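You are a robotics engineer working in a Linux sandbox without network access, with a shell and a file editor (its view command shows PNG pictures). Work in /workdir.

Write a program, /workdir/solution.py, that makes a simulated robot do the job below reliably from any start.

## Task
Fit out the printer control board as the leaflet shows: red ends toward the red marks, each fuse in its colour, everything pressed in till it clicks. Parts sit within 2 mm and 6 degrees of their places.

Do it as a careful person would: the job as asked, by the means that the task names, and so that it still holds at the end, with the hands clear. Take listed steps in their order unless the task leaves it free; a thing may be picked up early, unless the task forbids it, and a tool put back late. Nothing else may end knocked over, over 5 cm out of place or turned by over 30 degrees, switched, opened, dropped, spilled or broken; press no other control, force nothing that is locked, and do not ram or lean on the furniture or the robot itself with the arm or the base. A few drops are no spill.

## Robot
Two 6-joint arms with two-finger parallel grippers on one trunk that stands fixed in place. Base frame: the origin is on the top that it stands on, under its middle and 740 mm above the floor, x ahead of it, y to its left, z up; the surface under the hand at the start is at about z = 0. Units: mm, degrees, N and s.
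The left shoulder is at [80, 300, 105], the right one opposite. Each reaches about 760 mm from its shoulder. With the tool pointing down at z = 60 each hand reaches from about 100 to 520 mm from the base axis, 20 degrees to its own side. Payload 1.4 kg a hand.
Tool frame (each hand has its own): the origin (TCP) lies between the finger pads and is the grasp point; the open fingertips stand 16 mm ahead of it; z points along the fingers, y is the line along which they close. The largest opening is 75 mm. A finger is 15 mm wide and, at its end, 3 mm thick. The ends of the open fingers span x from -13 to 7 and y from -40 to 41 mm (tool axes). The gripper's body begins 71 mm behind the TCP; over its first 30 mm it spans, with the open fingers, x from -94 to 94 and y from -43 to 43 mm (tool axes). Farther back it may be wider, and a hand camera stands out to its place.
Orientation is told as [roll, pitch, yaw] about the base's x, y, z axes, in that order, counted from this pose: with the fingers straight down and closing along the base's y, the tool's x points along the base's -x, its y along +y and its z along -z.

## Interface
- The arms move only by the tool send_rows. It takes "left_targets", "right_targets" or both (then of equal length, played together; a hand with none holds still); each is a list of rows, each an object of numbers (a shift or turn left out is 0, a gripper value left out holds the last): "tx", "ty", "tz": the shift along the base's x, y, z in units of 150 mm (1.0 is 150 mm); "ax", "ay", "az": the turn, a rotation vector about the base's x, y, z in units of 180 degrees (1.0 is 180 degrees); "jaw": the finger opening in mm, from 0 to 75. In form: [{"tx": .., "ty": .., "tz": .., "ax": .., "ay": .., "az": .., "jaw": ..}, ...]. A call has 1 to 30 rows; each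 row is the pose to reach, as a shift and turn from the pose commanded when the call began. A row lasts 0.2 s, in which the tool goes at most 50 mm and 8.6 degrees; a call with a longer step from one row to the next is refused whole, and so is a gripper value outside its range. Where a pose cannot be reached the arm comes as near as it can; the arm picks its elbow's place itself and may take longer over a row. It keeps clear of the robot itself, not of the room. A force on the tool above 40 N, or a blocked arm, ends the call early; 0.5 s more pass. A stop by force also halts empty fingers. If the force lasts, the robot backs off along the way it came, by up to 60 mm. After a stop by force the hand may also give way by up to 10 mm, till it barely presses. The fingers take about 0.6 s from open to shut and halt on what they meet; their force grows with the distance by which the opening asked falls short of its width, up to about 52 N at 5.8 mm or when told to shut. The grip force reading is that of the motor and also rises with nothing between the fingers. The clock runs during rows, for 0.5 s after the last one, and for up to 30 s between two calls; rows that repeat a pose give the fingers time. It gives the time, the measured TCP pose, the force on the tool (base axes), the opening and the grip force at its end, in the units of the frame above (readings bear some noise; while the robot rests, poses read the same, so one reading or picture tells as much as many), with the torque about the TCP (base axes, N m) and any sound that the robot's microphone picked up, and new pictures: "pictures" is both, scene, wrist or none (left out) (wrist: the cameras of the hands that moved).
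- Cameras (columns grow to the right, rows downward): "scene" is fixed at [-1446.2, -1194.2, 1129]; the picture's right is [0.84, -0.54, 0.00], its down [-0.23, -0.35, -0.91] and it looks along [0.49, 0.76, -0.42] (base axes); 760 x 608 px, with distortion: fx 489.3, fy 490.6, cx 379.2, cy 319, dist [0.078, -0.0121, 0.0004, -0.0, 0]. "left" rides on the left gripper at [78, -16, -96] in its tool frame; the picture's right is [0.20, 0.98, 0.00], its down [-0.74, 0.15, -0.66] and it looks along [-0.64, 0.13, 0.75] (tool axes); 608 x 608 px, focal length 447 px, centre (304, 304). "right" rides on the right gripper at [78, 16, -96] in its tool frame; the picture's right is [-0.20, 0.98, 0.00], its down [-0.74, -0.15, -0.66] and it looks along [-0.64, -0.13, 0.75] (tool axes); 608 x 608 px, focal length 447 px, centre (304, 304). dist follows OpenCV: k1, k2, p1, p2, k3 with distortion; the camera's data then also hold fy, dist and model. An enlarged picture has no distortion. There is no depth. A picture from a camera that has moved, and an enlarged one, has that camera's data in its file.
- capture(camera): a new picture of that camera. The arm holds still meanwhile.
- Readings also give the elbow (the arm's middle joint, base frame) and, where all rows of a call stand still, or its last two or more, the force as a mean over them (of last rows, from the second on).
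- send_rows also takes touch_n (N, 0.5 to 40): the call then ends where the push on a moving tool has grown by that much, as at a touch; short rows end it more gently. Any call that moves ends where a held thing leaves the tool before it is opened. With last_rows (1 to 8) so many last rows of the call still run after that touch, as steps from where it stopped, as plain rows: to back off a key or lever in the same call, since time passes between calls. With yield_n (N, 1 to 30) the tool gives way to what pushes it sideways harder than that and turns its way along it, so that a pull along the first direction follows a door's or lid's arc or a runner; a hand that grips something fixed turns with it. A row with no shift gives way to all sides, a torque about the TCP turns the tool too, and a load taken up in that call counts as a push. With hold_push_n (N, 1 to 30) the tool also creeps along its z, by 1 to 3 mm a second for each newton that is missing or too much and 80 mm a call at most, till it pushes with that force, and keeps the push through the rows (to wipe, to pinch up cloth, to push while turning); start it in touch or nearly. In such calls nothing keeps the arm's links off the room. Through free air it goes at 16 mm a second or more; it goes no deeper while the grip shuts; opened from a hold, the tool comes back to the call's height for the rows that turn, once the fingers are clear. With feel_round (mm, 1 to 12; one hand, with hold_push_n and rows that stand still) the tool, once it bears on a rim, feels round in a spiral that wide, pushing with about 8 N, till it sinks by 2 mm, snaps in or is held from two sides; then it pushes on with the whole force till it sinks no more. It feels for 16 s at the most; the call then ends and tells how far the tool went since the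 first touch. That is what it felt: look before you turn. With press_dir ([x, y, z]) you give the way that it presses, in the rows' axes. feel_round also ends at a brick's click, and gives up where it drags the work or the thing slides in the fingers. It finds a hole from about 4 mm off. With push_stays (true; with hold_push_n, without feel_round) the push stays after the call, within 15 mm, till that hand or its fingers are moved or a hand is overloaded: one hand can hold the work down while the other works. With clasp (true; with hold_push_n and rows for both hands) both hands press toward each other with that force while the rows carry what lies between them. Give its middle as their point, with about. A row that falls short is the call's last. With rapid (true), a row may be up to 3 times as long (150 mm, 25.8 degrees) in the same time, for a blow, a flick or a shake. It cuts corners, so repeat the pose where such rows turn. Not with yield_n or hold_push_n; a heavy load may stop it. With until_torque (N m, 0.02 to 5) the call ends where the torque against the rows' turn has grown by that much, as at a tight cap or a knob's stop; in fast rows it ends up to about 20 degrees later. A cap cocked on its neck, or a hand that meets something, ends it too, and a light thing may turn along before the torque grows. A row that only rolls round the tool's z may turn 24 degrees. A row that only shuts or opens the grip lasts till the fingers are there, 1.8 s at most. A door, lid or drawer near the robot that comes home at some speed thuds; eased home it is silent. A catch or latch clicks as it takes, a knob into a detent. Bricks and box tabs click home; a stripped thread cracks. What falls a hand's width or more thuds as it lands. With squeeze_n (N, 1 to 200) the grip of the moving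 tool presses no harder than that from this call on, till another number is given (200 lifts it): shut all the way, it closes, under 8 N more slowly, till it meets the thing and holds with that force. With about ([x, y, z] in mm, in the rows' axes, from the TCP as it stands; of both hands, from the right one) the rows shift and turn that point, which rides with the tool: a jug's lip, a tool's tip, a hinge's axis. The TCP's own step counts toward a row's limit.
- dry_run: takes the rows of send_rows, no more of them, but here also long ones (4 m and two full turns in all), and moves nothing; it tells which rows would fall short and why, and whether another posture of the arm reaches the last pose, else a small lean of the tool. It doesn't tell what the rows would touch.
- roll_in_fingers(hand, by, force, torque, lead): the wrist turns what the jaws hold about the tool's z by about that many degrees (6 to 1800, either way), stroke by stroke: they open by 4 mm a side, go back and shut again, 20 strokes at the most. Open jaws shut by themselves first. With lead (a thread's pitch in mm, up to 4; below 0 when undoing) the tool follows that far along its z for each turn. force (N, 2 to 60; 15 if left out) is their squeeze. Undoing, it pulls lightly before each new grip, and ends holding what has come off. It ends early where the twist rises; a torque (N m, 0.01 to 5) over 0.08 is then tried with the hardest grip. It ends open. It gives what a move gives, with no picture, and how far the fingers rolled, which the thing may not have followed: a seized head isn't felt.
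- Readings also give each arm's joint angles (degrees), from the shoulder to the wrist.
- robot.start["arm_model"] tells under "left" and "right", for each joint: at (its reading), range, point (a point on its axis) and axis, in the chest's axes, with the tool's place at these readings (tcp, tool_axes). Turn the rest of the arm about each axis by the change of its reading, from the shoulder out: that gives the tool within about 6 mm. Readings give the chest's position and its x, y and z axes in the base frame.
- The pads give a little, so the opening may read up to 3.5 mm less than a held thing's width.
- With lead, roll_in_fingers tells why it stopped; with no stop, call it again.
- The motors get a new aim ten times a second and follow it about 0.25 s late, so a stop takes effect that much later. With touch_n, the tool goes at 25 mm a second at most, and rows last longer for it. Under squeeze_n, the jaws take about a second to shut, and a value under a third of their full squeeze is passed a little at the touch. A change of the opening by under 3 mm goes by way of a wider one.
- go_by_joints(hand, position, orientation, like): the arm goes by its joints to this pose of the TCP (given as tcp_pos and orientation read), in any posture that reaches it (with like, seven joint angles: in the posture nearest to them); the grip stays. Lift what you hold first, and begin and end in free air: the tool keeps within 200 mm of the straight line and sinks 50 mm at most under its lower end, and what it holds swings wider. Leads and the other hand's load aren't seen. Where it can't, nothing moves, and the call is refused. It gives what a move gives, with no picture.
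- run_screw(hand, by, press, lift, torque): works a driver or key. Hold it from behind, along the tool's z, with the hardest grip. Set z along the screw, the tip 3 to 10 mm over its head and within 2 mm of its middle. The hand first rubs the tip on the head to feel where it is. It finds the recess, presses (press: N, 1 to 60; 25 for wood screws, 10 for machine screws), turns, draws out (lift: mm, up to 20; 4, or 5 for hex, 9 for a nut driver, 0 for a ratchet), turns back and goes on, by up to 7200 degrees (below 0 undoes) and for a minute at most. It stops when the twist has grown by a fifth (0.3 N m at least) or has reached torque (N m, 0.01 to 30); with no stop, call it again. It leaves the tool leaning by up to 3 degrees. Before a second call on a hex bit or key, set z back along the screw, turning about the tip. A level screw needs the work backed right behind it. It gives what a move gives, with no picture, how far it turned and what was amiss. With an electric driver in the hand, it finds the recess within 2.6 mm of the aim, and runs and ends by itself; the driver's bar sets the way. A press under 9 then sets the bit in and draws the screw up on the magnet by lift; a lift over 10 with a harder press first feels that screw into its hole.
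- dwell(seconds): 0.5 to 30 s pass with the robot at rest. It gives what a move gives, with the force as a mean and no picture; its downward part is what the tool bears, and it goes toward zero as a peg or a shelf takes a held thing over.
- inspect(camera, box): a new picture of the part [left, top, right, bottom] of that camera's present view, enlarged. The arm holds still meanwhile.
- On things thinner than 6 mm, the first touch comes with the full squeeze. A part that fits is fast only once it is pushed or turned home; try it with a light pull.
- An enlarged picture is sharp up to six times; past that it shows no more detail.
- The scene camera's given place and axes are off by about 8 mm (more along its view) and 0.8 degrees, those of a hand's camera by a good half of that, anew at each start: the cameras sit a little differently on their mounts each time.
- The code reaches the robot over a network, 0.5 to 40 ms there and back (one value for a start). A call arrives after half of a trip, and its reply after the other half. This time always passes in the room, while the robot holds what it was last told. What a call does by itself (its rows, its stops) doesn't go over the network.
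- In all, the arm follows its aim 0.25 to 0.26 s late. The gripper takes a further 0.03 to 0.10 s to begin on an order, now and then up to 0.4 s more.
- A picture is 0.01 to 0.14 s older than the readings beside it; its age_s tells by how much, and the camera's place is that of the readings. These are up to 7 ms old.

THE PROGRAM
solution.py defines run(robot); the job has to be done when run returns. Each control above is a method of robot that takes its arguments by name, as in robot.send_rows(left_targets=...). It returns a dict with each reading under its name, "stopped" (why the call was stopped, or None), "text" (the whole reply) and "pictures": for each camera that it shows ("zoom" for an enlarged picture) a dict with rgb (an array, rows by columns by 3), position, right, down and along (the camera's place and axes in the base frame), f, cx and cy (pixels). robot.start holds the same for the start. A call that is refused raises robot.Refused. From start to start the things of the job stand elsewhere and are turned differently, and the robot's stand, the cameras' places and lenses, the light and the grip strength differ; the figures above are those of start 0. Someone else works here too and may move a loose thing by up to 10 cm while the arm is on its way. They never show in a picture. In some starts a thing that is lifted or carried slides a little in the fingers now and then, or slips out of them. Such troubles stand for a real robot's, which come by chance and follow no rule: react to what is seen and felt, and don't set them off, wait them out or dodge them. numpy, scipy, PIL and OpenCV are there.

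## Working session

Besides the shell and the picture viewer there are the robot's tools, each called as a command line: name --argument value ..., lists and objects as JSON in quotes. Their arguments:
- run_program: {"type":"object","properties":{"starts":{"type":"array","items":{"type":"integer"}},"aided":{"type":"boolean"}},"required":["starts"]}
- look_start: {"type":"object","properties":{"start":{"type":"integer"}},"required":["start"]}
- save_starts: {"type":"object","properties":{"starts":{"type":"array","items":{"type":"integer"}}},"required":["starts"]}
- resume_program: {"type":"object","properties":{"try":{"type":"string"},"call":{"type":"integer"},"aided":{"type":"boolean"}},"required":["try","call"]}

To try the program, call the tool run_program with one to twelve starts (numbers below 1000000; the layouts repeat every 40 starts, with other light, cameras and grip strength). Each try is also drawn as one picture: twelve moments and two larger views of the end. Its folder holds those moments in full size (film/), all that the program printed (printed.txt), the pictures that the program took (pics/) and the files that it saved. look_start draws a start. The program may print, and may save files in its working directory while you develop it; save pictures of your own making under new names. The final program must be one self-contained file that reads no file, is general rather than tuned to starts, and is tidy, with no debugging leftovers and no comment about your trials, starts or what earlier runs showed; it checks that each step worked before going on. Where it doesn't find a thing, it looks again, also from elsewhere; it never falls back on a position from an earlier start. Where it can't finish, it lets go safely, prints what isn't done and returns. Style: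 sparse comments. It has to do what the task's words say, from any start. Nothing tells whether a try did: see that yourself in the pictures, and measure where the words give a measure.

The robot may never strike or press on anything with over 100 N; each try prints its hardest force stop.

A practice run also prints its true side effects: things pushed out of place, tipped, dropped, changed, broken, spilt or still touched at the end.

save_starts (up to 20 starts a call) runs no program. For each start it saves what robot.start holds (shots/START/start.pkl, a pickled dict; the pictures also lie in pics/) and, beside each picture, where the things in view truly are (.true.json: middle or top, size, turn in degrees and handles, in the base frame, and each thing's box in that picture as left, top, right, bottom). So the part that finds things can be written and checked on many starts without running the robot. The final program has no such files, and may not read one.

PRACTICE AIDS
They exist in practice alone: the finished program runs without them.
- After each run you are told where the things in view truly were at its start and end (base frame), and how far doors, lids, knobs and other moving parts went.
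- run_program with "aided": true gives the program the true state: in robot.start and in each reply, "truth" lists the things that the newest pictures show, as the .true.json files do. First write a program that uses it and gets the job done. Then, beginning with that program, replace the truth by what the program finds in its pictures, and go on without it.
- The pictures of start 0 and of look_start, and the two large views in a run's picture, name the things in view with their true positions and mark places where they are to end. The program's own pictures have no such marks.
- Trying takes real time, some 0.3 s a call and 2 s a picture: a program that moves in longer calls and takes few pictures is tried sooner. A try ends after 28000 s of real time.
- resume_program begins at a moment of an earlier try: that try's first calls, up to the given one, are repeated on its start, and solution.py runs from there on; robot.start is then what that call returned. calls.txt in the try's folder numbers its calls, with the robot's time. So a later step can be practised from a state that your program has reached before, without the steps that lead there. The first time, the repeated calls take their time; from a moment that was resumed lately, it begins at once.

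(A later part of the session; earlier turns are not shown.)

```bash
cd /workdir && cat src/b_fit.py src/f_find.py
```

```text
# ---------------------------------------------------------------- fitting box models to pictures

NONE, RED, BLUE, GREEN, TEAL, DARK, PALE, GOLD, PINK = range(9)
SIGNS = np.array(list(itertools.product((-1.0, 1.0), repeat=3)))


def box(colour, size, z0, x=0.0, y=0.0, bevel=0.0):
    return (x, y, z0 + size[2] / 2, size[0] / 2, size[1] / 2, size[2] / 2, colour, bevel)


class Shape:
    """A rigid thing made of coloured boxes, with sample points along its edges."""

    def __init__(self, boxes, step):
        self.boxes = b = np.array(boxes, float)
        self.mid, self.half, self.colour = b[:, :3], b[:, 3:6], b[:, 6].astype(int)
        self.corners = self.mid[:, None] + self.half[:, None] * SIGNS
        self.low, self.high = self.corners.min((0, 1)), self.corners.max((0, 1))
        self.centre = (self.low + self.high) / 2
        self.radius = float(np.linalg.norm(self.corners - self.centre, axis=2).max())
        rows = []
        for k, (mid, half) in enumerate(zip(self.mid, self.half)):
            for a in range(3):
                n = max(int(2 * half[a] / step - 0.3), 0)
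                e, e1, e2 = np.roll(np.eye(3), -a, 0)
                for s1, s2, i in itertools.product((-1, 1), (-1, 1), range(n)):
                    p = mid + half * (s1 * e1 + s2 * e2 + e * (2 * (i + 1) / (n + 1) - 1))
                    rows.append([*p, *e, *(s1 * e1), *(s2 * e2), k, b[k, 7]])
        rows = np.array(rows)
        self.point, self.along, self.n1, self.n2 = (rows[:, i:i + 3] for i in (0, 3, 6, 9))
        self.owner, self.bevel = rows[:, 12].astype(int), rows[:, 13]

    def cast(self, eye, points):
        """First box, face and distance on the rays from eye through points."""
        d = unit(points - eye).astype(np.float32).T
        d[d == 0] = 1e-9
        mid = (self.mid - eye).astype(np.float32).T[:, None] / d[..., None]
        half = self.half.astype(np.float32).T[:, None] / np.abs(d)[..., None]
        near = mid - half
        t = near.max(0)
        t[(t > (mid + half).min(0)) | (t < 0)] = np.inf
        first, n = t.argmin(1), np.arange(len(points))
        return np.where(np.isfinite(t[n, first]), first, -1), near[:, n, first].argmax(0), t[n, first]

    def edges(self, T, pic):
        """The edge samples in view when T poses the shape in the camera: place, axes and both colours."""
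        eye = inv(T)[:3, 3]
        v = eye - self.point
        f1, f2 = (v * self.n1).sum(1) > 0, (v * self.n2).sum(1) > 0
        i = np.flatnonzero((f1 | f2) & pic.sees(pic.project(apply(T, self.point))))
        v, outline, diagonal = v[i], (f1 ^ f2)[i], self.n1[i] + self.n2[i]
        out = unit(np.cross(self.along[i], v))
        out *= np.sign((out * diagonal).sum(1) + 1e-9)[:, None]
        dist = np.linalg.norm(v, axis=1)
        b_in, f_in, t_in = self.cast(eye, self.point[i] - 0.12 * out)
        b_out, f_out, t_out = self.cast(eye, self.point[i] + 0.12 * out)
        c_in, c_out = self.colour[b_in], np.where(b_out < 0, NONE, self.colour[b_out])
        ok = (b_in == self.owner[i]) & (np.abs(t_in - dist) < 1.0) & (t_out > dist - 1.0)
        ok &= ~((c_in == c_out) & (f_in == f_out) & (t_out < dist + 1.0)) & (c_in != NONE)
        points = self.point[i] + self.bevel[i, None] * (np.where(outline[:, None], out, diagonal * 0.707) - diagonal)
        return [a[ok] for a in (points, self.along[i], out, c_in, c_out)]

    def draw(self, T, project, size):
        """Picture of the shape's colours when T poses it in the camera."""
        image = np.zeros((size, size), np.uint8)
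        uv = np.round(project(apply(T, self.corners)) * 16).clip(-1e6, 1e6).astype(np.int32)
        d = inv(T)[:3, 3] - self.mid
        between = self.mid[:, None] - self.mid[None]
        apart = np.abs(between) > self.half[:, None] + self.half[None] - 0.15
        ahead = np.sign(between) * np.sign(d)[None] * (np.abs(d) > self.half)[None] > 0
        covers = (apart & ahead).any(2) & ~(apart & ~ahead & ahead.transpose(1, 0, 2)).any(2)
        covers &= ~covers.T
        below = covers.sum(1) - ranks(np.linalg.norm(d, axis=1))
        for _ in self.mid:
            k = int(below.argmin())
            below -= covers[:, k]
            below[k] = np.inf
            cv2.fillConvexPoly(image, cv2.convexHull(uv[k]), int(self.colour[k]) or PINK + 1, 8, 4)
        return image


def ranks(values):
    return np.argsort(np.argsort(values)) / len(values)


def ramp(x, a, b):
    return np.clip((x - a) / (b - a), 0, 1)


def colour_maps(rgb):
    """How well each pixel fits each colour, from 0 to 255."""
    h, s, v = cv2.split(cv2.cvtColor(rgb / 255, cv2.COLOR_RGB2HSV))
    lit = ramp(v * s, 0.04, 0.10)

    def hue(mid, width, pale, rich):
        off = np.abs(h - mid)
        return ramp(np.minimum(off, 360 - off), width + 8, width) * ramp(s, pale, rich) * lit

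    maps = {NONE: 0 * h, RED: hue(2, 7, 0.35, 0.50), BLUE: hue(223, 14, 0.25, 0.42), GREEN: hue(136, 24, 0.16, 0.30),
            TEAL: hue(188, 14, 0.18, 0.32), GOLD: hue(36, 14, 0.45, 0.60)}
    maps[PINK] = hue(343, 12, 0.10, 0.17) * (1 - maps[RED])
    plain = 1 - np.max(list(maps.values()), 0)
    maps[DARK], maps[PALE] = ramp(v, 0.42, 0.28) * plain, ramp(v, 0.25, 0.40) * plain
    return np.array([(255 * maps[c]).astype(np.uint8) for c in sorted(maps)])


def sample(image, uv):
    uv = uv.astype(np.float32)
    return cv2.remap(image, uv[..., 0], uv[..., 1], cv2.INTER_LINEAR, borderMode=cv2.BORDER_REPLICATE)


def match_edges(edges, T, pic, reach, fine):
    """Search across each edge for its place in the picture: by colour, or finely by contrast too."""
    if not fine:
        edges = [a[edges[3] != edges[4]] for a in edges]
    points, along, out, c_in, c_out = edges
    if len(points) < 8:
        return None
    uv = pic.project(apply(T, points))
    along = unit(pic.project(apply(T, points + 0.1 * along)) - uv)
    normal = along[:, ::-1] * [1, -1]
    normal *= np.sign(((pic.project(apply(T, points + 0.1 * out)) - uv) * normal).sum(1))[:, None]
    n, w = 8, 3
    pitch = max(reach / n, 0.4 if fine else 0.6)
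    line = uv[:, None] + (np.arange(-n - w, n + w + 1) * pitch)[:, None] * normal[:, None]
    line = line.clip(0, pic.size - 1)
    stack = pic.maps.reshape(-1, pic.size)
    p_in, p_out = (sample(stack, line + c[:, None, None] * [0, pic.size]) / 255 for c in (c_in, c_out))
    p_out = np.where((c_out == NONE)[:, None], 1 - p_in, p_out)

    def sides(a):
        c = np.cumsum(np.concatenate([a[:, :1] * 0, a], 1), 1)
        return (c[:, w:-w - 1] - c[:, :-2 * w - 1]) / w, (c[:, 2 * w + 1:] - c[:, w + 1:-w]) / w

    before, after = sides(p_in - p_out)
    curve = score = (before - after) / 2
    if fine:
        rgb = sum(sample(pic.smooth, line + k * along[:, None]) for k in (-1.5, 0, 1.5)) / 3
        k, end = max(1, int(round(0.8 / pitch))), line.shape[1] - w
        curve = np.linalg.norm(rgb[:, w + k:end + k] - rgb[:, w - k:end - k], axis=2)
        likely = np.where((c_in == c_out)[:, None], 0.5 * np.minimum(*sides(p_in)), ramp(score, -0.05, 0.25))
        metal = (c_in == PALE) & (c_out == NONE)
        likely[metal] = np.maximum(likely[metal], 0.5)
        peak = np.zeros(curve.shape, bool)
        peak[:, 1:-1] = (curve[:, 1:-1] >= curve[:, :-2]) & (curve[:, 1:-1] > curve[:, 2:])
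        score = peak * likely * curve / (curve + 25) * (curve > 6)
    rows = np.arange(len(points))
    best = (score * (1 - 0.5 * (np.arange(-n, n + 1) / n) ** 2))[:, 1:-1].argmax(1) + 1
    a, b, c = (curve[rows, best + k] for k in (-1, 0, 1))
    offset = (best - n + np.clip(0.5 * (c - a) / np.maximum(2 * b - a - c, 1e-6), -0.5, 0.5)) * pitch
    weight = score[rows, best]
    return points, normal, uv + offset[:, None] * normal, weight * (weight > (0.08 if fine else 0.2)), c_in != c_out


def offset(T, other, centre):
    """Shift of the centre and turn that lead from T to other, in T's axes."""
    d = inv(T) @ other
    return np.r_[apply(d, centre) - centre, rotvec(d[:3, :3])]


def fit(shape, T, pics, reaches, prior, spread):
    """Refine a shape's pose in pictures; prior and spread are the pose expected and its covariance.

    Edges are sought within each of the reaches (mm), the last two times finely. Gives the pose,
    its covariance, and the share of the edges that were found."""
    found, known = 0.0, np.linalg.inv(spread)
    info = known
    for step, reach in enumerate(reaches):
        left = len(reaches) - step
        if step == 0 or left in (2, 4):
            edges = [shape.edges(pic.back @ T, pic) for pic in pics]
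        matches = []
        for pic, seen in zip(pics, edges):
            local = pic.back @ T
            pixels = max(reach * pic.f / max(apply(local, shape.centre)[2], 60.0), 2.5)
            match = match_edges(seen, local, pic, pixels, left <= 2)
            if match:
                matches.append((pic, pic.back, pixels, *match))
        if not matches:
            return T, spread, 0.0
        for cut in (0.8, 0.5, 0.35, 0.3):
            info, pull, hits, total = known.copy(), known @ offset(T, prior, shape.centre), 0, 5
            for pic, back, pixels, points, normal, target, weight, strong in matches:
                local = back @ T
                p = apply(local, points)
                r = ((target - pic.project(p)) * normal).sum(1)
                g = np.c_[normal, -(normal * p[:, :2]).sum(1) / p[:, 2]] * (pic.f / p[:, 2:]) @ local[:3, :3]
                J = np.c_[g, np.radians(np.cross(points - shape.centre, g))]
                w = weight / (1 + (r / (cut * pixels)) ** 2) ** 2 / (0.5 + (0.3 * pixels) ** 2) * 0.25
                info += J.T @ (J * w[:, None])
                pull += J.T @ (w * r)
                hits += ((weight > 0) & (np.abs(r) < 0.45 * pixels) & strong).sum()
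                total += strong.sum()
            found, x = hits / total, np.linalg.solve(info, pull)
            T = T @ shifted(turned(np.eye(4), rot(x[3:]), shape.centre), x[:3])
    return T, np.linalg.inv(info), found


class Patch:
    """A shrunken part of a picture round a point, in which poses of a shape are scored by their colours."""
    GAIN = {RED: 2.0, BLUE: 1.5, GREEN: 1.0, TEAL: 1.0, DARK: 0.7, PALE: 0.15, GOLD: 0.5}

    def __init__(self, pic, shape, point, slack):
        self.pic, self.shape, self.back, self.T = pic, shape, pic.back, pic.T
        p = apply(self.back, point)
        self.middle = pic.project(p)
        self.side = 56 if shape.radius < 50 else 130
        reach = shape.radius * (1.1 if shape.radius < 50 else 1.35)
        self.scale = self.side / (2 * reach * pic.f / max(p[2], 60))
        self.pitch = 2 * reach / self.side
        self.slack = int(np.ceil(slack / self.pitch))
        size = self.side + 2 * self.slack
        M = np.c_[np.eye(2) * self.scale, (size - 1) / 2 - self.middle * self.scale]

        def shrink(a):
            blur = 2 * int(0.5 / self.scale) + 1
            return cv2.warpAffine(cv2.blur(a, (blur, blur)), M, (size, size)).astype(np.float32) / 255

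        self.seen = shrink(255 * (pic.hidden == 0).astype(np.uint8))
        self.gain = {c: (shrink(pic.maps[c]) * (self.GAIN[c] + 0.8) - 0.8) * self.seen
                     for c in set(shape.colour) & set(self.GAIN)}

    def slide(self, T):
        """Best shift of the posed shape across the view: score, its share of the most possible, pose."""
        pic, side = self.pic, self.side
        image = self.shape.draw(self.back @ T, lambda p: (pic.project(p) - self.middle) * self.scale + (side - 1) / 2,
                                side)
        masks = {c: (image == c).astype(np.float32) for c in self.gain}
        total = sum(cv2.matchTemplate(self.gain[c], masks[c], cv2.TM_CCORR) for c in masks)
        v, u = np.unravel_index(total.argmax(), total.shape)
        most = sum(self.GAIN[c] * (self.seen[v:v + side, u:u + side] * masks[c]).sum() for c in masks)
        R = turn_onto(pic.ray(self.middle), pic.ray(self.middle + (np.array([u, v]) - self.slack) / self.scale))
        return total[v, u] * self.pitch ** 2, total[v, u] / (most + 1.0), self.T @ pose(R) @ self.back @ T


# ---------------------------------------------------------------- finding things in pictures

Sight = namedtuple("Sight", "T spread found")
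BOARD = Shape(board_boxes(), 1.5)
TRAY = Shape([box(PINK, (220, 290, 3), 10)], 3)
FACES = [-Z, X, -X, Y, -Y, Z]
SLANTS = [unit(np.array(d, float)) for d in itertools.product((-1, 0, 1), repeat=3) if np.abs(d).sum() > 1]


def doubt(T, shift, turn, axes=np.eye(3)):
    """Covariance, in a thing's own axes, of shifts and turns along other axes."""
    R = np.kron(np.eye(2), axes.T @ T[:3, :3])
    return R.T @ np.diag(np.r_[shift * np.ones(3), turn * np.ones(3)] ** 2) @ R


def white_balance(pics):
    """The gains that make the commonest colour, the mat's, grey."""
    rgb = np.vstack([pic.rgb[:400:6, ::6].reshape(-1, 3) for pic in pics]).astype(np.float32)
    logs = np.log(rgb[(rgb.min(1) > 70) & (rgb.max(1) < 245)])
    logs -= logs.mean(1, keepdims=True)
    cast = np.zeros(3, np.float32)
    for width in (0.25, 0.15, 0.1, 0.06):
        cast = np.median(logs[np.linalg.norm(logs - cast, axis=1) < width], 0)
    return np.exp(-cast)


def blobs(pic, mask, height):
    """The connected patches of a mask: pixels, area in square mm, and place at a height."""
    count, labels, stats, middles = cv2.connectedComponentsWithStats(mask.astype(np.uint8))
    for k in range(1, count):
        if stats[k, cv2.CC_STAT_AREA] >= 12:
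            point = pic.point(middles[k], height)
            depth = apply(pic.back, point)[2]
            if depth < 750:
                yield labels == k, stats[k, cv2.CC_STAT_AREA] * (depth / pic.f) ** 2, point


def coloured(pic, *colours):
    return (pic.maps[list(colours)].max(0) > 128) & (pic.hidden == 0)


def refined(shape, pic, T, reaches, shift, turn):
    return Sight(*fit(shape, T, [pic], reaches, T, doubt(T, shift, turn)))


def best_fits(shape, pic, patch, poses, count, reaches, shift, turn):
    """Score poses by colour, refine the best few that differ, and give them with their merits."""
    chosen, results = [], []
    for _, _, T in sorted(map(patch.slide, poses), key=lambda t: -t[0]):
        if len(chosen) < count and all(gap(T, other)[1] > 35 for other in chosen):
            chosen.append(T)
            sight = refined(shape, pic, T, reaches, shift, turn)
            score, share, _ = patch.slide(sight.T)
            results.append((max(score, 0) * sight.found, share, sight))
    return results


def spot_board(pics, slack=1.0, shape=BOARD):
    """The board in the picture that shows it best, or None."""
    def placings(point):
        return [pose(rot(yaw * Z), point * [1, 1, 0]) for yaw in range(0, 360, 8)]

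    best = None
    for pic in pics:
        for _, area, point in blobs(pic, coloured(pic, GREEN), PCB):
            if area > 3000:
                for reach in (70, 35):
                    T = max(map(Patch(pic, shape, point, reach).slide, placings(point)), key=lambda t: t[0])[2]
                    point = pic.point(pic.pixel(apply(T, PCB * Z)), PCB)
                how = (9, 6, 4, 3, 2, 1.5, 1.2), (30, 30, 3 * slack), (slack, slack, 10)
                merit, share, sight = max(best_fits(shape, pic, Patch(pic, shape, point, 20), placings(point), 2, *how),
                                          key=lambda result: (result[0], result[2].found))
                if sight.found < 0.85:  # the sockets repeat, so the fit may be off by one
                    others = [refined(shape, pic, sight.T @ pose(p=33 * s * X), *how) for s in SIDES]
                    sight = max([sight] + others, key=lambda s: s.found)
                if sight.found > (0.66 if share > 0.3 else 0.8) and (best is None or merit > best[0]):
                    best = merit, sight.T
        pic.trim()


def level(T, z=0.0):
    return pose(rot(heading(T) * Z), [T[0, 3], T[1, 3], z])


def calibrate(arms, views, board):
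    """Set the joint offsets and camera turns with which all views show one level board.

    A view is a picture, the board's pose in its camera, and that pose's covariance. Gives the
    board's pose and how far (mm) each view is left from it."""
    size = np.tile([1.2, 0.8, 0.8, 2.0, 1.5, 2.2, 0.35, 0.35, 0.35], 2)
    floor = np.diag(np.square([0.5, 0.5, 0.5, 0.12, 0.12, 0.12]))
    weights = [np.linalg.cholesky(np.linalg.inv(spread + floor)).T for _, _, spread in views]

    def misses(x):
        for arm, errors in zip(arms, x[:18].reshape(2, 9)):
            arm.adjust(errors.copy())
        T = pose(rot(x[20] * Z), [x[18], x[19], 0])
        return T, [offset(T, pic.T @ seen, BOARD.centre) for pic, seen, _ in views]

    def misfit(x):
        return np.concatenate([x[:18] / size] + [w @ m for w, m in zip(weights, misses(x)[1])])

    x = np.r_[arms[0].errors, arms[1].errors, board[:2, 3], heading(board)]
    x = least_squares(misfit, least_squares(misfit, x, loss="soft_l1").x, loss="cauchy", f_scale=3).x
    T, left = misses(x)
    return T, np.linalg.norm(np.array(left)[:, :3], axis=1)


def spot_leaflet(pics):
    """The pose of the middle of the leaflet's foot, from the lowest row of its green figures."""
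    figures = [(153, 72, 32), (51, 72, 18), (-50, 86, 14), (-155, 74, 18)]
    marks = [(u + 32 * i, v + half * j, 1) for u, v, half in figures for i in (-1, 0, 1) for j in (-1, 0, 1)]
    marks += [(u + 32 * i, v + (half + 22) * j, -1) for u, v, half in figures for i in (-1, 0, 1) for j in (-1, 1)]
    marks += [(u, v, -1) for u in (212, 101, 0, -103, -212) for v in (55, 90)]
    u, v, sign = np.array(marks, float).T
    points = np.c_[v * np.cos(LEAN), u, v * np.sin(LEAN)]
    inks = []
    for pic in pics:
        r, g, _ = cv2.split(cv2.blur(pic.rgb, (7, 7)) * pic.arm.balance)
        ink = (ramp((g - r) / (g + r + 10), 0.02, 0.07) - 0.2) * (pic.hidden == 0)
        inks.append(cv2.copyMakeBorder(ink[1:-1, 1:-1], 1, 1, 1, 1, cv2.BORDER_CONSTANT, value=0))
    best = np.array([480.0, 0, 0])
    for span, step in (((120, 360, 12), (10, 15, 4)), ((12, 18, 4), (3, 3, 1))):
        grid = best + np.array(list(itertools.product(*(np.arange(-a, a + 1, b) for a, b in zip(span, step)))))
        placed = points @ spin(2, -grid[:, 2]) + (grid * [1, 1, 0])[:, None]
        best = grid[sum(sample(ink, pic.pixel(placed).clip(-9, 999)) @ sign for pic, ink in zip(pics, inks)).argmax()]
    return pose(rot(best[2] * Z), best * [1, 1, 0])


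def spot_trays(pics):
    """The poses of the pink trays, their long sides along y."""
    x, y = np.meshgrid(np.arange(0, 700, 2.0), np.arange(-800, 800, 2.0))
    ground, votes = np.dstack([x, y, 0 * x + 12]), 0 * x
    for pic in pics:
        uv = pic.pixel(ground).clip(-9, 999)
        votes += (sample(pic.maps[PINK], uv) - 100.0) * pic.sees(uv)
        pic.trim()
    mask = cv2.morphologyEx((votes > 0).astype(np.uint8), cv2.MORPH_OPEN, np.ones((5, 5)))
    mask = cv2.morphologyEx(mask, cv2.MORPH_CLOSE, np.ones((35, 35)))
    trays = []
    for outline in cv2.findContours(mask, cv2.RETR_EXTERNAL, cv2.CHAIN_APPROX_SIMPLE)[0]:
        if cv2.contourArea(outline) > 6000:
            (u, v), _, yaw = cv2.minAreaRect(outline)
            trays.append(pose(rot(((yaw + 45) % 90 - 45) * Z), [2 * u, 2 * v - 800, 0]))
    return trays


def tray_in(pic, T):
    """A tray's pose, made to agree with as much of its lip as a picture shows."""
    spread = doubt(T, (15, 15, 0.1), (0.05, 0.05, 2))
    sight = max((Sight(*fit(TRAY, T @ pose(p=(x, y, 0)), [pic], (20, 12, 6, 3, 2, 1.5), T, spread))
                 for x, y in ((0, 0), (15, 15), (-15, -15))), key=lambda s: s.found)
    log("tray", offset(T, sight.T, TRAY.centre), sight.found, show=(pic, TRAY, sight.T)) if sight.found else 0  #dbg
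    return level(sight.T) if sight.found > 0.35 else T


def resting(shape, down, yaw, floor, point):
    """The pose in which a shape lies on a floor with one of its directions down, its middle over a point."""
    R = rot(yaw * Z) @ turn_onto(down, -Z)
    middle = R @ shape.centre
    return pose(R, [point[0] - middle[0], point[1] - middle[1], floor - (shape.corners @ R[2]).min()])


def recognise(kinds, pic, point, floor, slack):
    """Which of the kinds lies near a point, and how; or None."""
    results, uv = [], pic.pixel(point)
    for downs, step in ((FACES, 15), (SLANTS, 20)):
        for kind in kinds:
            shape, poses = kind.shape, []
            for down in (d for d in downs if not kind.symmetric or d[0] + 0.1 * d[1] >= 0):
                height = apply(resting(shape, down, 0, floor, point), shape.centre)[2]
                poses += [resting(shape, down, yaw, floor, pic.point(uv, height)) for yaw in range(0, 360, step)]
            patch = Patch(pic, shape, point, slack)
            results += [(*r, kind) for r in best_fits(shape, pic, patch, poses, 4, kind.reaches, (9, 9, 2.5), 15)]
        _, share, sight, kind = max(results, key=lambda r: r[0] * (1 + 0.08 * r[2].T[2, 2]))
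        if sight.found > 0.7 and share > 0.55:
            break
    if sight.found < 0.45 or share < 0.35:
        return None
    height, ray = apply(sight.T, kind.shape.corners)[..., 2].min() - floor, sight.T[:3, 3] - pic.T[:3, 3]
    if height < 4.5:  # distance is what one picture tells least well
        sight = sight._replace(T=shifted(sight.T, -ray * height / ray[2]))
    return kind, sight


def follow(pic, kind, sight, slack):
    """A new sight of a part within some mm of an earlier one, and how well its colours agree."""
    spread = sight.spread + doubt(sight.T, slack / 5, slack / 8)
    patch = Patch(pic, kind.shape, apply(sight.T, kind.shape.centre), slack)
    new = Sight(*fit(kind.shape, patch.slide(sight.T)[2], [pic], kind.reaches, sight.T, spread))
    log("follow", kind.name, offset(sight.T, new.T, kind.shape.centre), new.found, patch.slide(new.T)[1], show=(pic, kind.shape, new.T))  #dbg
    return new, patch.slide(new.T)[1]


def loose_patches(pic, known):
    """Places of small coloured patches that known shapes don't account for, with the kinds' colours in them."""
    expected = np.zeros_like(pic.hidden)
    for shape, T in known:
        expected = np.maximum(expected, pic.drawing(shape, T))
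    margin = pic.f / 70
    masks = {c: coloured(pic, c) & (grow(expected == c, margin) == 0) for c in (RED, BLUE)}
    masks[GREEN] = coloured(pic, GREEN) & (grow(expected > 0, 2.5 * margin) == 0)
    whole = 1 - grow(1 - grow(np.any(list(masks.values()), 0), margin / 2), margin / 2)
    for pixels, area, point in blobs(pic, whole, 12):
        if 25 < area < 900:
            yield point, {c for c, mask in masks.items() if (mask & pixels).sum() > 0.1 * pixels.sum()}


def nearest_patch(pic, point, colours, known):
    """The place of the patch of some colours that lies nearest to a point in a picture; or None."""
    if TEAL in colours:
        places = [(area, p) for _, area, p in blobs(pic, grow(coloured(pic, TEAL), 3), 30) if area > 700]
        return max(places, key=lambda place: place[0])[1] if places else None
    places = [pic.point(pic.pixel(p), point[2]) for p, seen in loose_patches(pic, known) if seen & colours]
    return min(places, key=lambda p: np.linalg.norm(p - point), default=None)
```

```bash
cd /workdir && cat src/a_geom.py dev/dbg.py dev/replay.py dev/ed.py dev/mk.sh dev/sm.sh dev/lg.sh dev/rs.py; ls runs | tail -20; df -h /workdir | tail -1
```

```text
import itertools
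import re
from collections import namedtuple
from functools import cached_property, lru_cache

import cv2
import numpy as np
from scipy.optimize import least_squares
from scipy.sparse.csgraph import dijkstra
from scipy.spatial.transform import Rotation

X, Y, Z = np.eye(3)
DOWN = np.diag([-1.0, 1.0, -1.0])


# ---------------------------------------------------------------- geometry

def unit(v):
    return v / (np.linalg.norm(v, axis=-1, keepdims=True) + 1e-12)


def rot(v):
    """Rotation matrix of a rotation vector in degrees."""
    return cv2.Rodrigues(np.radians(np.asarray(v, float)))[0]


def rotvec(R):
    return Rotation.from_matrix(R).as_rotvec(degrees=True)


def angle(a, b):
    return float(np.degrees(np.arccos(np.clip(unit(a) @ unit(b), -1, 1))))


def turn_onto(a, b):
    axis = np.cross(a, b)
    if np.linalg.norm(axis) < 1e-6:
        axis = np.cross(a, X if abs(a[0]) < 0.9 else Y)
    return rot(unit(axis) * angle(a, b))


def pose(R=np.eye(3), p=(0, 0, 0)):
    T = np.zeros(R.shape[:-2] + (4, 4))
    T[..., :3, :3], T[..., :3, 3], T[..., 3, 3] = R, p, 1
    return T


def inv(T):
    return pose(T[:3, :3].T, -T[:3, :3].T @ T[:3, 3])


def apply(T, points):
    return np.asarray(points, float) @ T[:3, :3].T + T[:3, 3]


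def shifted(T, d):
    return pose(T[..., :3, :3], T[..., :3, 3] + d)


def turned(T, R, about):
    return pose(R @ T[:3, :3], about + R @ (T[:3, 3] - about))


def gap(A, B):
    """Distance (mm) and angle (degrees) between two poses."""
    return (float(np.linalg.norm(A[:3, 3] - B[:3, 3])),
            float(np.linalg.norm(rotvec(A[:3, :3] @ B[:3, :3].T))))


def blend(A, B, s):
    return pose(rot(s * rotvec(B[:3, :3] @ A[:3, :3].T)) @ A[:3, :3], A[:3, 3] + s * (B[:3, 3] - A[:3, 3]))


def frame(x, y, z):
    u, _, vt = np.linalg.svd(np.array([x, y, z], float).T)
    return u @ vt


def heading(T):
    return float(np.degrees(np.arctan2(T[1, 0], T[0, 0])))


import pickle, time, os
np.set_printoptions(precision=1, suppress=True, linewidth=250)
CALLS = [0, 0.0]
LOGF = []
def fmt(x):
    if isinstance(x, (float, np.floating)): return '%.2f' % x
    if isinstance(x, (list, tuple)): return '(' + ' '.join(map(fmt, x)) + ')'
    return ' '.join(str(x).split())[:400]
def log(*a, show=None):
    if not LOGF: LOGF.append(open('log.txt', 'w'))
    print(CALLS[0], 't%.0f' % CALLS[1], 'c%.0f' % time.process_time(), *map(fmt, a), file=LOGF[0], flush=True)
    if show:
        pic, shape, T = show
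        im = pic.rgb[..., ::-1].copy(); e = shape.edges(pic.back @ T, pic)
        if len(e[0]):
            for p in pic.pixel(apply(T, e[0])):
                cv2.circle(im, tuple((p * 16).astype(int).tolist()), 16, (0, 255, 255), -1, cv2.LINE_AA, 4)
        cv2.imwrite('o%04d_%s.jpg' % (CALLS[0], a[0]), im)
JOB = []
def snapshot(job):
    w, n = job.world, job.kinds.index
    return dict(arms=[(a.seat, a.errors, a.balance, a.held and (n(a.held.kind), a.held.grip, a.held.T)) for a in job.arms], board=w.board, leaflet=w.leaflet, trays=w.trays,
                things=[(t.point, t.colours, t.kind and n(t.kind), t.sight and tuple(t.sight), t.trays) for t in w.things], seated=[(n(k), T) for k, T in w.seated])
def restore(job, s):
    w = job.world
    for a, (seat, errors, balance, held) in zip(job.arms, s['arms']):
        a.seat, a.balance = seat, balance; a.adjust(errors); a.held = held and Held(job.kinds[held[0]], *held[1:])
    w.board, w.leaflet, w.trays, w.things = s['board'], s['leaflet'], s['trays'], []
    for p, c, k, sight, *more in s['things']:
        t = Thing(p, c); w.things.append(t); t.trays = more[0] if more else []
        if k is not None: t.seen(job.kinds[k], Sight(*sight))
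    w.set_seated([(job.kinds[k], T) for k, T in s['seated']])
class Recorder:
    def __init__(s, robot):
        s.robot, s.start = robot, robot.start
        s.f = None if type(robot).__name__ == 'Replay' else open('replies.pkl', 'wb')
        s.g = open('states.pkl', 'wb')
        s.keep('start', {}, robot.start)
    def keep(s, name, k, r):
        if s.f:
            r = dict(r); r['pictures'] = {c: {a: b for a, b in p.items() if a != 'rgb'} for c, p in (r.get('pictures') or {}).items()}
            pickle.dump((name, k, r), s.f); s.f.flush()
    def __getattr__(s, name):
        def call(**k):
            if JOB: pickle.dump((CALLS[0], snapshot(JOB[0])), s.g); s.g.flush()
            r = getattr(s.robot, name)(**k); CALLS[0] += 1; CALLS[1] = r.get('clock', CALLS[1]); s.keep(name, k, r)
            h = [l for l in r.get('text', '').split('\n') if l.startswith('heard')] + re.findall(r'row \d+: .*degrees', r.get('text', ''))
            if h or (r.get('stopped') and 'as much as was asked' not in r['stopped']): log('  !', h, (r.get('stopped') or '')[:160])
            return r
        return call
def go_on(job):
    job.finish(); return True
from lib import *
class Diverged(BaseException): pass
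class Replay:
    replay=True
    def __init__(s,d,stop=10**9):
        s.d=d; s.R=[]; s.stop=stop
        with open(d+'/replies.pkl','rb') as f:
            try:
                while True: s.R.append(pickle.load(f))
            except EOFError: pass
        F=sorted(glob.glob(d+'/pics/*.png'),key=lambda f:int(f.split('/')[-1].split('_')[0]))[3:]
        s.files=dict(zip([i for i,(n,k,r) in enumerate(s.R) if i and r['pictures']],F))
        s.i=0; s.start=s.get(0)
    def get(s,i):
        r=copy.deepcopy(s.R[i][2])
        for c,p in r['pictures'].items():
            p['rgb']=cv2.imread(s.files[i] if i else f'{s.d}/pics/000_{c}.png')[...,::-1].copy()
        return r
    def __getattr__(s,name):
        def call(**k):
            s.i+=1
            if s.i>=len(s.R) or s.i>s.stop or s.R[s.i][0]!=name: raise Diverged(s.i)
            return s.get(s.i)
        return call
class Moment:
    '''job(i): the job as it was just before call i+1; pic(i): the picture of call i'''
    def __init__(s,name):
        s.d=glob.glob('/workdir/runs/'+name)[0]; s.R=Replay(s.d); s.S={}
        with open(s.d+'/states.pkl','rb') as f:
            try:
                while True: i,st=pickle.load(f); s.S[i]=st
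            except (EOFError,pickle.UnpicklingError): pass
        s.j=Job(s.R)
    def job(s,i):
        restore(s.j,s.S[i])
        for a in s.j.arms:
            k=i
            while a.name+'_tcp_pos' not in s.R.R[k][2]: k-=1
            a.read(s.R.R[k][2])
        return s.j
    def pic(s,i):
        j=s.job(i-1); n,k,r=s.R.R[i]; return Picture(list(s.R.get(i)['pictures'].values())[0],j.arms[k['camera']=='right'])
def overlay(pic,shape,T):
    im=pic.rgb[...,::-1].copy(); e=shape.edges(pic.back@T,pic); im[pic.hidden>0]//=2
    if len(e[0]):
        for p in pic.pixel(apply(T,e[0])): cv2.circle(im,tuple((p*16).astype(int).tolist()),16,(0,255,255),-1,cv2.LINE_AA,4)
    return im
if __name__=='__main__':
    d=glob.glob('/workdir/runs/'+sys.argv[1]+'*')[0]; o='/tmp/rp'+sys.argv[1]; os.makedirs(o,exist_ok=True); os.chdir(o)
    try: run(Replay(d,int(sys.argv[2]) if sys.argv[2:] else 10**9))
    except Diverged as e: print('diverged',e)
def sub(f,a,b,n=1):
    f=f if f[0]=='/' else '/workdir/src/'+f; s=open(f).read(); assert a in s,(f,a); assert n!=1 or s.count(a)==1,('twice',f,a); open(f,'w').write(s.replace(a,b))
#!/bin/bash
# usage: mk.sh [extra files] -> solution.py with logging;  mk.sh final -> without
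cd /workdir
if [ "$1" = final ]; then cat src/[a-z]_*.py | grep -v '#dbg' > solution.py; else cat src/[a-z]_*.py dev/dbg.py "$@" > solution.py; fi
python -c "import ast;ast.parse(open('solution.py').read())"
#!/bin/bash
# summary of the odd events in a run
for r in "$@"; do for d in /workdir/runs/$r; do echo "== $(basename $d) $(tail -1 $d/log.txt | cut -d' ' -f1-3)"; sed 's/ t[0-9]* c[0-9]*//; s/stepper driver/drv/; s/terminal block/term/; s/wireless module/mod/; s/stopped in row [0-9]* (\(.\)[a-z]* hand): /\1:/; s/the force on the tool//; s/(the readings.*//; s/changed by as.*//; s/(None None)//' $d/log.txt | grep -E 'SETBACK|DRAG|dragged| ! |way ' | grep -v 'heard: snap' | cut -c1-${W:-120} | head -${N:-22}; done; done
#!/bin/bash
# lg.sh run from to [exclude]
awk -v a=$2 -v b=$3 '$1>=a && $1<=b' /workdir/runs/$1/log.txt | sed 's/stopped in row.*//; s/ t[0-9]* c[0-9]*//; s/stepper driver/drv/; s/terminal block/term/; s/wireless module/mod/' | grep -Ev "${4:-zzz}" | cut -c1-${5:-130}
# rs.py RUN call script : solution.py that resumes with the job's state; script defines trial(job)
import sys,pickle,base64,glob,os
from replay import *
M=Moment(sys.argv[1]); i=int(sys.argv[2]); st=M.S[i]; s0=M.R.R[0][2]
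os.system('/workdir/dev/mk.sh '+sys.argv[3])
open('/workdir/solution.py','a').write('''
import base64, types
def run(robot):
    st, s0 = pickle.loads(base64.b64decode(%r))
    robot = Recorder(robot); now = robot.start; robot.start = s0; CALLS[0] = %d
    job = Job(robot); restore(job, st); JOB.append(job)
    for a in job.arms: a.read(now)
    trial(job)
'''%(base64.b64encode(pickle.dumps((st,s0))),i))
031_start4
031_start6
031_start9
032_start6
033_start6
034_start6
035_start44
035_start49
035_start54
035_start76
036_start76
037_start76
038_start40
038_start42
038_start52
038_start55
038_start63
038_start66
038_start71
038_start74
/dev/vda        252G  6.6G   75G   9% /
```

```bash
cd /workdir && cp -r src dev/bak/src038 && grep -H -E 'DRAG|dragged' runs/03*/log.txt | sed 's/ t[0-9]* c[0-9]*//; s/runs.//; s/.log.txt//' | cut -c1-170; cat dev/rt.py; cat src/d_kin.py | head -30
```

```text
031_start36:292 DRAG stepper driver [417.1 497.4 8.7] left [ 0. 0. -1.] 28.93 [22.6 8.2 0. ]
031_start36:303 dragged [22.9 9.5 0.6] 28.50 [-3.4 -2.9 -0.2]
031_start36:429 DRAG red fuse [ 222.7 -380.1 8.4] right [ 0. 0. -1.] 0.00 [22.6 8.2 0. ]
031_start36:437 dragged [9.6 4.6 1. ] 0.20 [-4.4 -1.4 6.8]
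031_start4:212 DRAG stepper driver [612.6 430.5 11.2] left [ 0.5 -0.5 -0.7] 25.42 [-12. 20.8 0. ]
031_start4:224 DRAG stepper driver [612.8 429.2 12.1] left [ 0.5 -0.5 -0.7] 25.45 [-12. 20.8 0. ]
031_start4:233 dragged [-13.4 20.3 -1.2] 25.00 [0.9 1. 1.6]
031_start6:310 DRAG blue fuse [ 356.8 -274.4 8.3] right [ 0. 0. -1.] 0.00 [ 4.2 23.6 0. ]
031_start6:318 dragged [ 0.5 17.8 1.2] 0.30 [-2.8 -2.8 6.5]
031_start6:447 DRAG red fuse [ 253. -189.4 8.3] right [ 0. 0. -1.] 0.00 [ 18.4 -15.4 0. ]
031_start6:455 dragged [ 11.5 -12.2 1.7] 0.00 [-3.7 0.5 4.2]
031_start9:215 DRAG stepper driver [235.4 294.6 7.7] left [ 0. 0.5 -0.9] 35.12 [-22.6 -8.2 0. ]
031_start9:225 dragged [-25.5 -7.6 1.3] 35.30 [0.9 0.4 1.3]
031_start9:251 DRAG stepper driver [218.2 285.7 6.3] left [-0.2 0. -1. ] 29.05 [-4.2 23.6 0. ]
031_start9:297 DRAG stepper driver [219.4 286.8 7.8] left [-0.2 0. -1. ] 30.59 [-4.2 23.6 0. ]
035_start44:332 DRAG stepper driver [612.6 429.2 11.1] left [ 0.5 -0.5 -0.7] 25.61 [-12. 20.8 0. ]
035_start44:341 dragged [-11. 20.5 2.1] 25.50 [ 0.4 -0.5 0.4]
035_start49:271 DRAG stepper driver [443.7 75.4 7.9] left [-0. -0.7 -0.7] 28.63 [22.6 8.2 0. ]
035_start49:282 dragged [21.8 8.1 -0.7] 28.90 [ 3.5 -1.7 -0.9]
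035_start49:570 DRAG wireless module [ 88.2 -452. 7.6] right [ 0.2 0.2 -1. ] 31.10 [-22.6 -8.2 0. ]
035_start49:580 dragged [-23.1 -6.9 -0.1] 31.80 [1.4 2.6 0.7]
035_start49:612 DRAG wireless module [ 65.7 -456.6 7.4] right [ 0.2 0.2 -1. ] 31.78 [-12. -20.8 0. ]
035_start49:622 dragged [-12.7 -23.1 0.5] 31.70 [0.6 3.5 0.1]
035_start54:423 DRAG blue fuse [ 214.7 -131.5 7.9] right [-0. -0.2 -1. ] 30.20 [ 4.2 23.6 0. ]
035_start54:440 DRAG blue fuse [ 213.2 -132.8 2.8] left [ 0. 0. -1.] 0.00 [ 4.2 23.6 0. ]
035_start54:450 DRAG blue fuse [ 214.8 -130. 3.5] left [ 0. 0. -1.] 0.00 [ 4.2 23.6 0. ]
035_start54:457 dragged [ 2.8 14. 2. ] 0.00 [ 2.2 -6.3 7. ]
035_start76:379 DRAG red fuse [ 220.7 -380. 8.4] right [ 0. 0. -1.] 0.00 [12. 20.8 0. ]
035_start76:387 dragged [ 8.4 17.1 1. ] 0.00 [-3.4 -3.7 7.9]
038_start52:353 DRAG blue fuse [ 424.5 -283. -0.8] right [ 0. 0. -1.] 0.00 [ 4.2 -23.6 0. ]
038_start52:387 DRAG blue fuse [ 413.1 -323.2 2.3] right [ 0. 0. -1.] 0.00 [ 18.4 -15.4 0. ]
038_start52:397 dragged [ 5.7 -6.6 -0.8] 0.20 [-5.3 2.9 4.1]
038_start52:405 DRAG blue fuse [ 419. -328.3 2.4] right [ 0. 0. -1.] 0.00 [ 18.4 -15.4 0. ]
038_start52:412 dragged [ 5.3 -8.7 0.5] 0.30 [-6. 3.3 6.6]
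038_start52:495 DRAG blue fuse [ 423.5 -334. 2.4] right [ 0. 0. -1.] 0.00 [ 18.4 -15.4 0. ]
038_start52:504 dragged [ 3.8 -7.4 -0. ] 0.00 [-4.7 3.3 6.3]
038_start55:325 DRAG blue fuse [262.9 25.8 2.6] left [ 0. 0. -1.] 0.00 [-18.4 15.4 0. ]
038_start55:333 dragged [-8. 2.7 1.2] 0.00 [ 3.9 -2.5 6.2]
038_start66:354 DRAG red fuse [342.8 -87.1 2.2] left [ 0. 0. -1.] 0.00 [-18.4 15.4 0. ]
038_start66:370 DRAG red fuse [341.9 -85.1 2.6] left [ 0. 0. -1.] 0.00 [-18.4 15.4 0. ]
038_start66:390 DRAG red fuse [340.4 -85.5 2.2] left [ 0. 0. -1.] 0.00 [-18.4 15.4 0. ]
038_start66:397 dragged [-4.4 3.6 0.2] 0.20 [ 5.1 -3.1 6.4]
038_start74:221 DRAG stepper driver [597.3 347.1 11.2] left [ 0.5 -0.5 -0.7] 34.11 [ 4.2 23.6 0. ]
038_start74:230 dragged [ 6. 25.4 0.3] 34.30 [-5.5 -2. -0.4]
038_start74:345 DRAG blue fuse [456.6 23.9 -0.8] left [-0. -0.2 -1. ] 0.00 [-18.4 15.4 0. ]
038_start74:380 DRAG blue fuse [456.5 23.8 -0.8] left [-0. -0.2 -1. ] 0.00 [-18.4 15.4 0. ]
038_start74:388 dragged [-3.2 4.3 3.2] 0.00 [ 7.3 -4.6 5.2]
038_start74:665 DRAG wireless module [ 81.7 -39.4 7.6] right [-0.2 0. -1. ] 40.92 [ 18.4 -15.4 0. ]
038_start74:675 dragged [ 17.9 -15.6 0.7] 41.10 [-1.1 -2.6 -1. ]
from replay import *
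R=Replay(glob.glob('/workdir/runs/'+sys.argv[1])[0]).R
for i in map(int,sys.argv[2:]):
    n,k,r=R[i]; h='left' if 'left_targets' in k else 'right'
    print(i,n,{a:(len(b),{x:round(y,3) for x,y in b[-1].items()}) if isinstance(b,list) and isinstance(b[0],dict) else b for a,b in k.items()},r.get(h+'_tcp_pos'),r.get(h+'_orientation'),r.get(h+'_joint angles'),r.get(h+'_ft_force'),'|',' / '.join(l for l in r['text'].split('\n') if not re.match(r'(left|right)_|clock|chest|\w+ joints allow',l))[:600])


# ---------------------------------------------------------------- arm and gripper

LOW = np.array([-148.0, -88, 2, -88, 2, -118])
HIGH = np.array([173.0, 118, 175, 88, 178, 118])
PLAY = np.array([0.06, 0.15, 0.06, 0.2, 0.27, 0.3])  # how far each joint trails its command
AHEAD = np.array([[0.0, 0, 1], [0, 1, 0], [-1, 0, 0]])
UPPER, FORE, WRIST, HAND = 264.0, np.array([245.05, 0, 60.05]), 74.0, np.array([166.3, 0, -44.0])
# Cross-sections of a finger in tool axes: z, least and greatest x, inner and outer face.
FINGER = np.array([[16, -5, 4.4, 0, 1.2], [14.5, -7.6, 6.1, 0, 2.5], [-10.4, -29.4, 5.2, 0.55, 7.6],
                   [-25, -38.9, 5.6, 1.8, 13.3], [-45, -43.5, 4.9, 3, 22.3], [-54, -63, 5, 3.5, 25],
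                   [-62, -95, 5, 3.5, 26]])


def spin(axis, degrees):
    a = np.radians(degrees)
    R = np.zeros(np.shape(a) + (3, 3))
    i, j = (axis + 1) % 3, (axis + 2) % 3
    R[..., axis, axis] = 1
    R[..., i, i] = R[..., j, j] = np.cos(a)
    R[..., j, i], R[..., i, j] = np.sin(a), -np.sin(a)
    return R


def links(side, q):
    """Tool poses and the places of shoulder, elbow and both wrist joints, for rows of joint angles."""
    q = np.moveaxis(np.asarray(q, float), -1, 0)
    base = spin(2, -side * q[0])
    shoulder = np.array([60.0, 300.0 * side, 105.1]) + base @ (20 * X)
```

```bash
cd /workdir && N=30 dev/sm.sh 038_start52 038_start63 038_start66 038_start55
```

```text
== 038_start52 748 t1205 c195
193 ! () l:it sank and bears again, or is held from two sides; the commanded pose is now the measured one
208 SETBACK the drv is no longer as it was 
327 ! () l:it sank and bears again, or is held from two sides; the commanded pose is now the measured one
348 ! () r: passed its limit at 40 N 
349 SETBACK the fingers missed the blue fuse 
353 DRAG blue fuse [ 424.5 -283. -0.8] right [ 0. 0. -1.] 0.00 [ 4.2 -23.6 0. ]
355 SETBACK the blue fuse is no longer as it was 
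375 SETBACK the blue fuse is no longer as it was 
387 DRAG blue fuse [ 413.1 -323.2 2.3] right [ 0. 0. -1.] 0.00 [ 18.4 -15.4 0. ]
397 dragged [ 5.7 -6.6 -0.8] 0.20 [-5.3 2.9 4.1]
405 DRAG blue fuse [ 419. -328.3 2.4] right [ 0. 0. -1.] 0.00 [ 18.4 -15.4 0. ]
412 dragged [ 5.3 -8.7 0.5] 0.30 [-6. 3.3 6.6]
484 SETBACK the blue fuse is no longer as it was (None r: 
495 DRAG blue fuse [ 423.5 -334. 2.4] right [ 0. 0. -1.] 0.00 [ 18.4 -15.4 0. ]
504 dragged [ 3.8 -7.4 -0. ] 0.00 [-4.7 3.3 6.3]
604 SETBACK the other hand didn't get the red fuse 
== 038_start63 589 t939 c143
172 SETBACK the drv is no longer as it was 
233 ! () l:it sank and bears again, or is held from two sides; the commanded pose is now the measured one
247 ! () l:it sank and bears again, or is held from two sides; the commanded pose is now the measured one
248 SETBACK the drv doesn't go in 
310 SETBACK the fingers didn't get round the part (None r: 
314 SETBACK no way to take the blue fuse 
316 SETBACK no way to take the blue fuse 
318 SETBACK no way to take the blue fuse 
320 SETBACK no way to take the blue fuse 
322 SETBACK no way to take the blue fuse 
324 SETBACK no way to take the blue fuse 
326 SETBACK no way to take the blue fuse 
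483 SETBACK the fan bridge is no longer as it was 
495 SETBACK the fan bridge is no longer as it was 
507 SETBACK the fan bridge is no longer as it was 
519 SETBACK the fan bridge is no longer as it was 
531 SETBACK the fan bridge is no longer as it was 
543 SETBACK the fan bridge is no longer as it was 
555 SETBACK the fan bridge is no longer as it was 
== 038_start66 606 t911 c138
113 SETBACK the drv is no longer as it was 
266 ! () l:it sank and bears again, or is held from two sides; the commanded pose is now the measured one
272 ! () l:it sank and bears again, or is held from two sides; the commanded pose is now the measured one
354 DRAG red fuse [342.8 -87.1 2.2] left [ 0. 0. -1.] 0.00 [-18.4 15.4 0. ]
358 SETBACK the red fuse is no longer as it was 
370 DRAG red fuse [341.9 -85.1 2.6] left [ 0. 0. -1.] 0.00 [-18.4 15.4 0. ]
375 SETBACK the red fuse is no longer as it was 
390 DRAG red fuse [340.4 -85.5 2.2] left [ 0. 0. -1.] 0.00 [-18.4 15.4 0. ]
397 dragged [-4.4 3.6 0.2] 0.20 [ 5.1 -3.1 6.4]
== 038_start55 658 t976 c151
166 ! () l:it sank and bears again, or is held from two sides; the commanded pose is now the measured one
296 SETBACK the blue fuse is no longer as it was (None r: 
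313 SETBACK the blue fuse is no longer as it was 
325 DRAG blue fuse [262.9 25.8 2.6] left [ 0. 0. -1.] 0.00 [-18.4 15.4 0. ]
333 dragged [-8. 2.7 1.2] 0.00 [ 3.9 -2.5 6.2]
440 way (0 1) (11.23)
583 SETBACK the fan bridge is no longer as it was 
618 SETBACK the other hand didn't get the fan bridge 
```

```bash
cd /workdir/dev && export OMP_NUM_THREADS=1 && python rt.py 038_start66 395 396 397 398 399 && python rt.py 038_start74 386 387 388 389; ./lg.sh 038_start66 390 420
```

```text
395 inspect {'camera': 'left', 'box': [259, 180, 361, 282]} None None None None | 5.96 times; it has an f, cx and cy of its own
396 send_rows {'left_targets': (6, {'tx': -0.006, 'ty': 0.001, 'tz': -0.152, 'ax': -0.0, 'ay': -0.0, 'az': -0.002}), 'touch_n': 8} [340.6, -71.0, 23.1] [2.4, 1.0, 44.6] [47.1, 49.2, 0.0, 58.0, 75.2, 88.9, 91.6] [-2.9, 3.4, -0.5] | stopped in row 6 (left hand): the force on the tool changed by as much as was asked; the commanded pose now lies on the row's line, as far along as the tool got
397 send_rows {'left_targets': (8, {'tx': -0.123, 'ty': 0.095, 'tz': 0.005, 'ax': -0.001, 'ay': -0.001, 'az': 0.001}), 'hold_push_n': 5, 'press_dir': [0, 0, -1]} [335.2, -68.0, 20.3] [-2.1, 0.8, 44.8] [47.5, 42.3, 0.0, 70.7, 64.9, 89.3, 92.3] [5.1, -3.1, 6.4] | 
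398 send_rows {'left_targets': (1, {'tx': 0.001, 'ty': -0.001, 'tz': 0.101, 'ax': -0.001, 'ay': -0.001, 'az': -0.0})} [322.7, -58.0, 29.2] [1.9, 0.6, 44.6] [47.8, 42.2, 0.0, 68.7, 70.9, 89.3, 92.4] [-0.9, 0.6, -2.5] | 
399 send_rows {'left_targets': (4, {'tx': -0.008, 'ty': 0.008, 'tz': 0.502, 'ax': -0.007, 'ay': -0.005, 'az': -0.0})} [322.0, -54.5, 104.5] [0.7, 0.5, 44.5] [47.6, 40.1, 0.0, 55.1, 85.4, 89.5, 92.1] [-0.2, 1.7, -1.5] | 
386 send_rows {'left_targets': (1, {'tx': -0.007, 'ty': 0.014, 'tz': -0.01, 'ax': 0.002, 'ay': -0.003, 'az': 0.001})} [447.0, 46.7, 27.9] [-3.8, -11.8, -86.6] [33.3, 49.1, 0.0, 55.7, 71.2, 78.3, -53.3] [5.3, -2.1, 0.3] | 
387 send_rows {'left_targets': (5, {'tx': 0.0, 'ty': 0.002, 'tz': -0.116, 'ax': -0.002, 'ay': -0.001, 'az': -0.003}), 'touch_n': 8} [446.2, 47.0, 20.3] [-3.5, -12.1, -86.7] [33.3, 48.3, 0.0, 58.8, 68.4, 78.2, -53.3] [6.0, -3.1, 3.7] | stopped in row 4 (left hand): the force on the tool changed by as much as was asked; the commanded pose now lies on the row's line, as far along as the tool got
388 send_rows {'left_targets': (8, {'tx': -0.12, 'ty': 0.101, 'tz': 0.005, 'ax': -0.001, 'ay': -0.002, 'az': -0.001}), 'hold_push_n': 5, 'press_dir': [0, 0, -1]} [443.4, 51.6, 18.2] [0.5, -14.9, -88.4] [33.0, 41.5, 0.0, 71.2, 58.3, 78.1, -54.4] [7.3, -4.6, 5.2] | 
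389 send_rows {'left_targets': (1, {'tx': 0.002, 'ty': -0.001, 'tz': 0.101, 'ax': -0.0, 'ay': -0.001, 'az': -0.0})} [429.7, 60.2, 27.7] [-2.9, -12.6, -87.6] [33.1, 41.4, 0.0, 69.2, 64.4, 78.1, -54.3] [0.2, -0.9, -2.1] | 
390 tray [-8.7 -0.7 -0. 0. -0. -0.7] 0.66
390 recognise [337.1 -84.1 2.5] (red fuse 0.80)
390 identified [340.4 -85.5 2.2] (red fuse [-1. 0. 0.1] 154.20 0.80)
390 DRAG red fuse [340.4 -85.5 2.2] left [ 0. 0. -1.] 0.00 [-18.4 15.4 0. ]
393 follow red fuse [-0.3 -2.4 -2. 0.4 -0.2 0.8] 0.82 0.81
395 follow red fuse [-0.4 -0.4 0.1 -0.1 -0.1 0.2] 0.69 0.65
396 down [-1. -0.1 -2.2] 
397 dragged [-4.4 3.6 0.2] 0.20 [ 5.1 -3.1 6.4]
399 candidates (([325. -68.] {1}))
402 tray [-0. 2. 0. 0. -0. 0.4] 0.92
402 recognise [332. -77.6 2.8] (red fuse 0.74)
405 tray [ 6.4 -4.9 0. 0. -0. -1. ] 0.52
405 recognise [332.4 -80.3 2.7] (red fuse 0.87)
405 identified [335.5 -82.3 2.3] (red fuse [-1. 0. 0.1] 155.13 0.87)
405 PICK red fuse [335.5 -82.3 2.3] right 257 19.00 4.44 [ 0. 0.2 -1. ]
408 follow red fuse [ 1.1 -1.2 2.8 -0.3 -0.4 1.2] 0.96 0.80
410 follow red fuse [ 0.1 -0.3 2. -0.2 0.6 -0.2] 0.93 0.77
413 follow red fuse [ 0. 0.1 -0.2 0. 0.3 -0.2] 0.85 0.71
413 down [-1. 2.3 -1. ] 
414 grasp red fuse 17.50 19.00 [-1.1 2.1 -1. -0.2 0.1 -0.3]
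417 hold red fuse 17.50 [ 0.7 -0.1 -0.5 0.3 0.3 -0.7] 0.78
417 STEP put right 13.36 [288.2 95.2 2.5]
419 hold red fuse 17.50 [ 0.3 0.1 -0.4 -0.2 0.6 -0.1] 0.75
```

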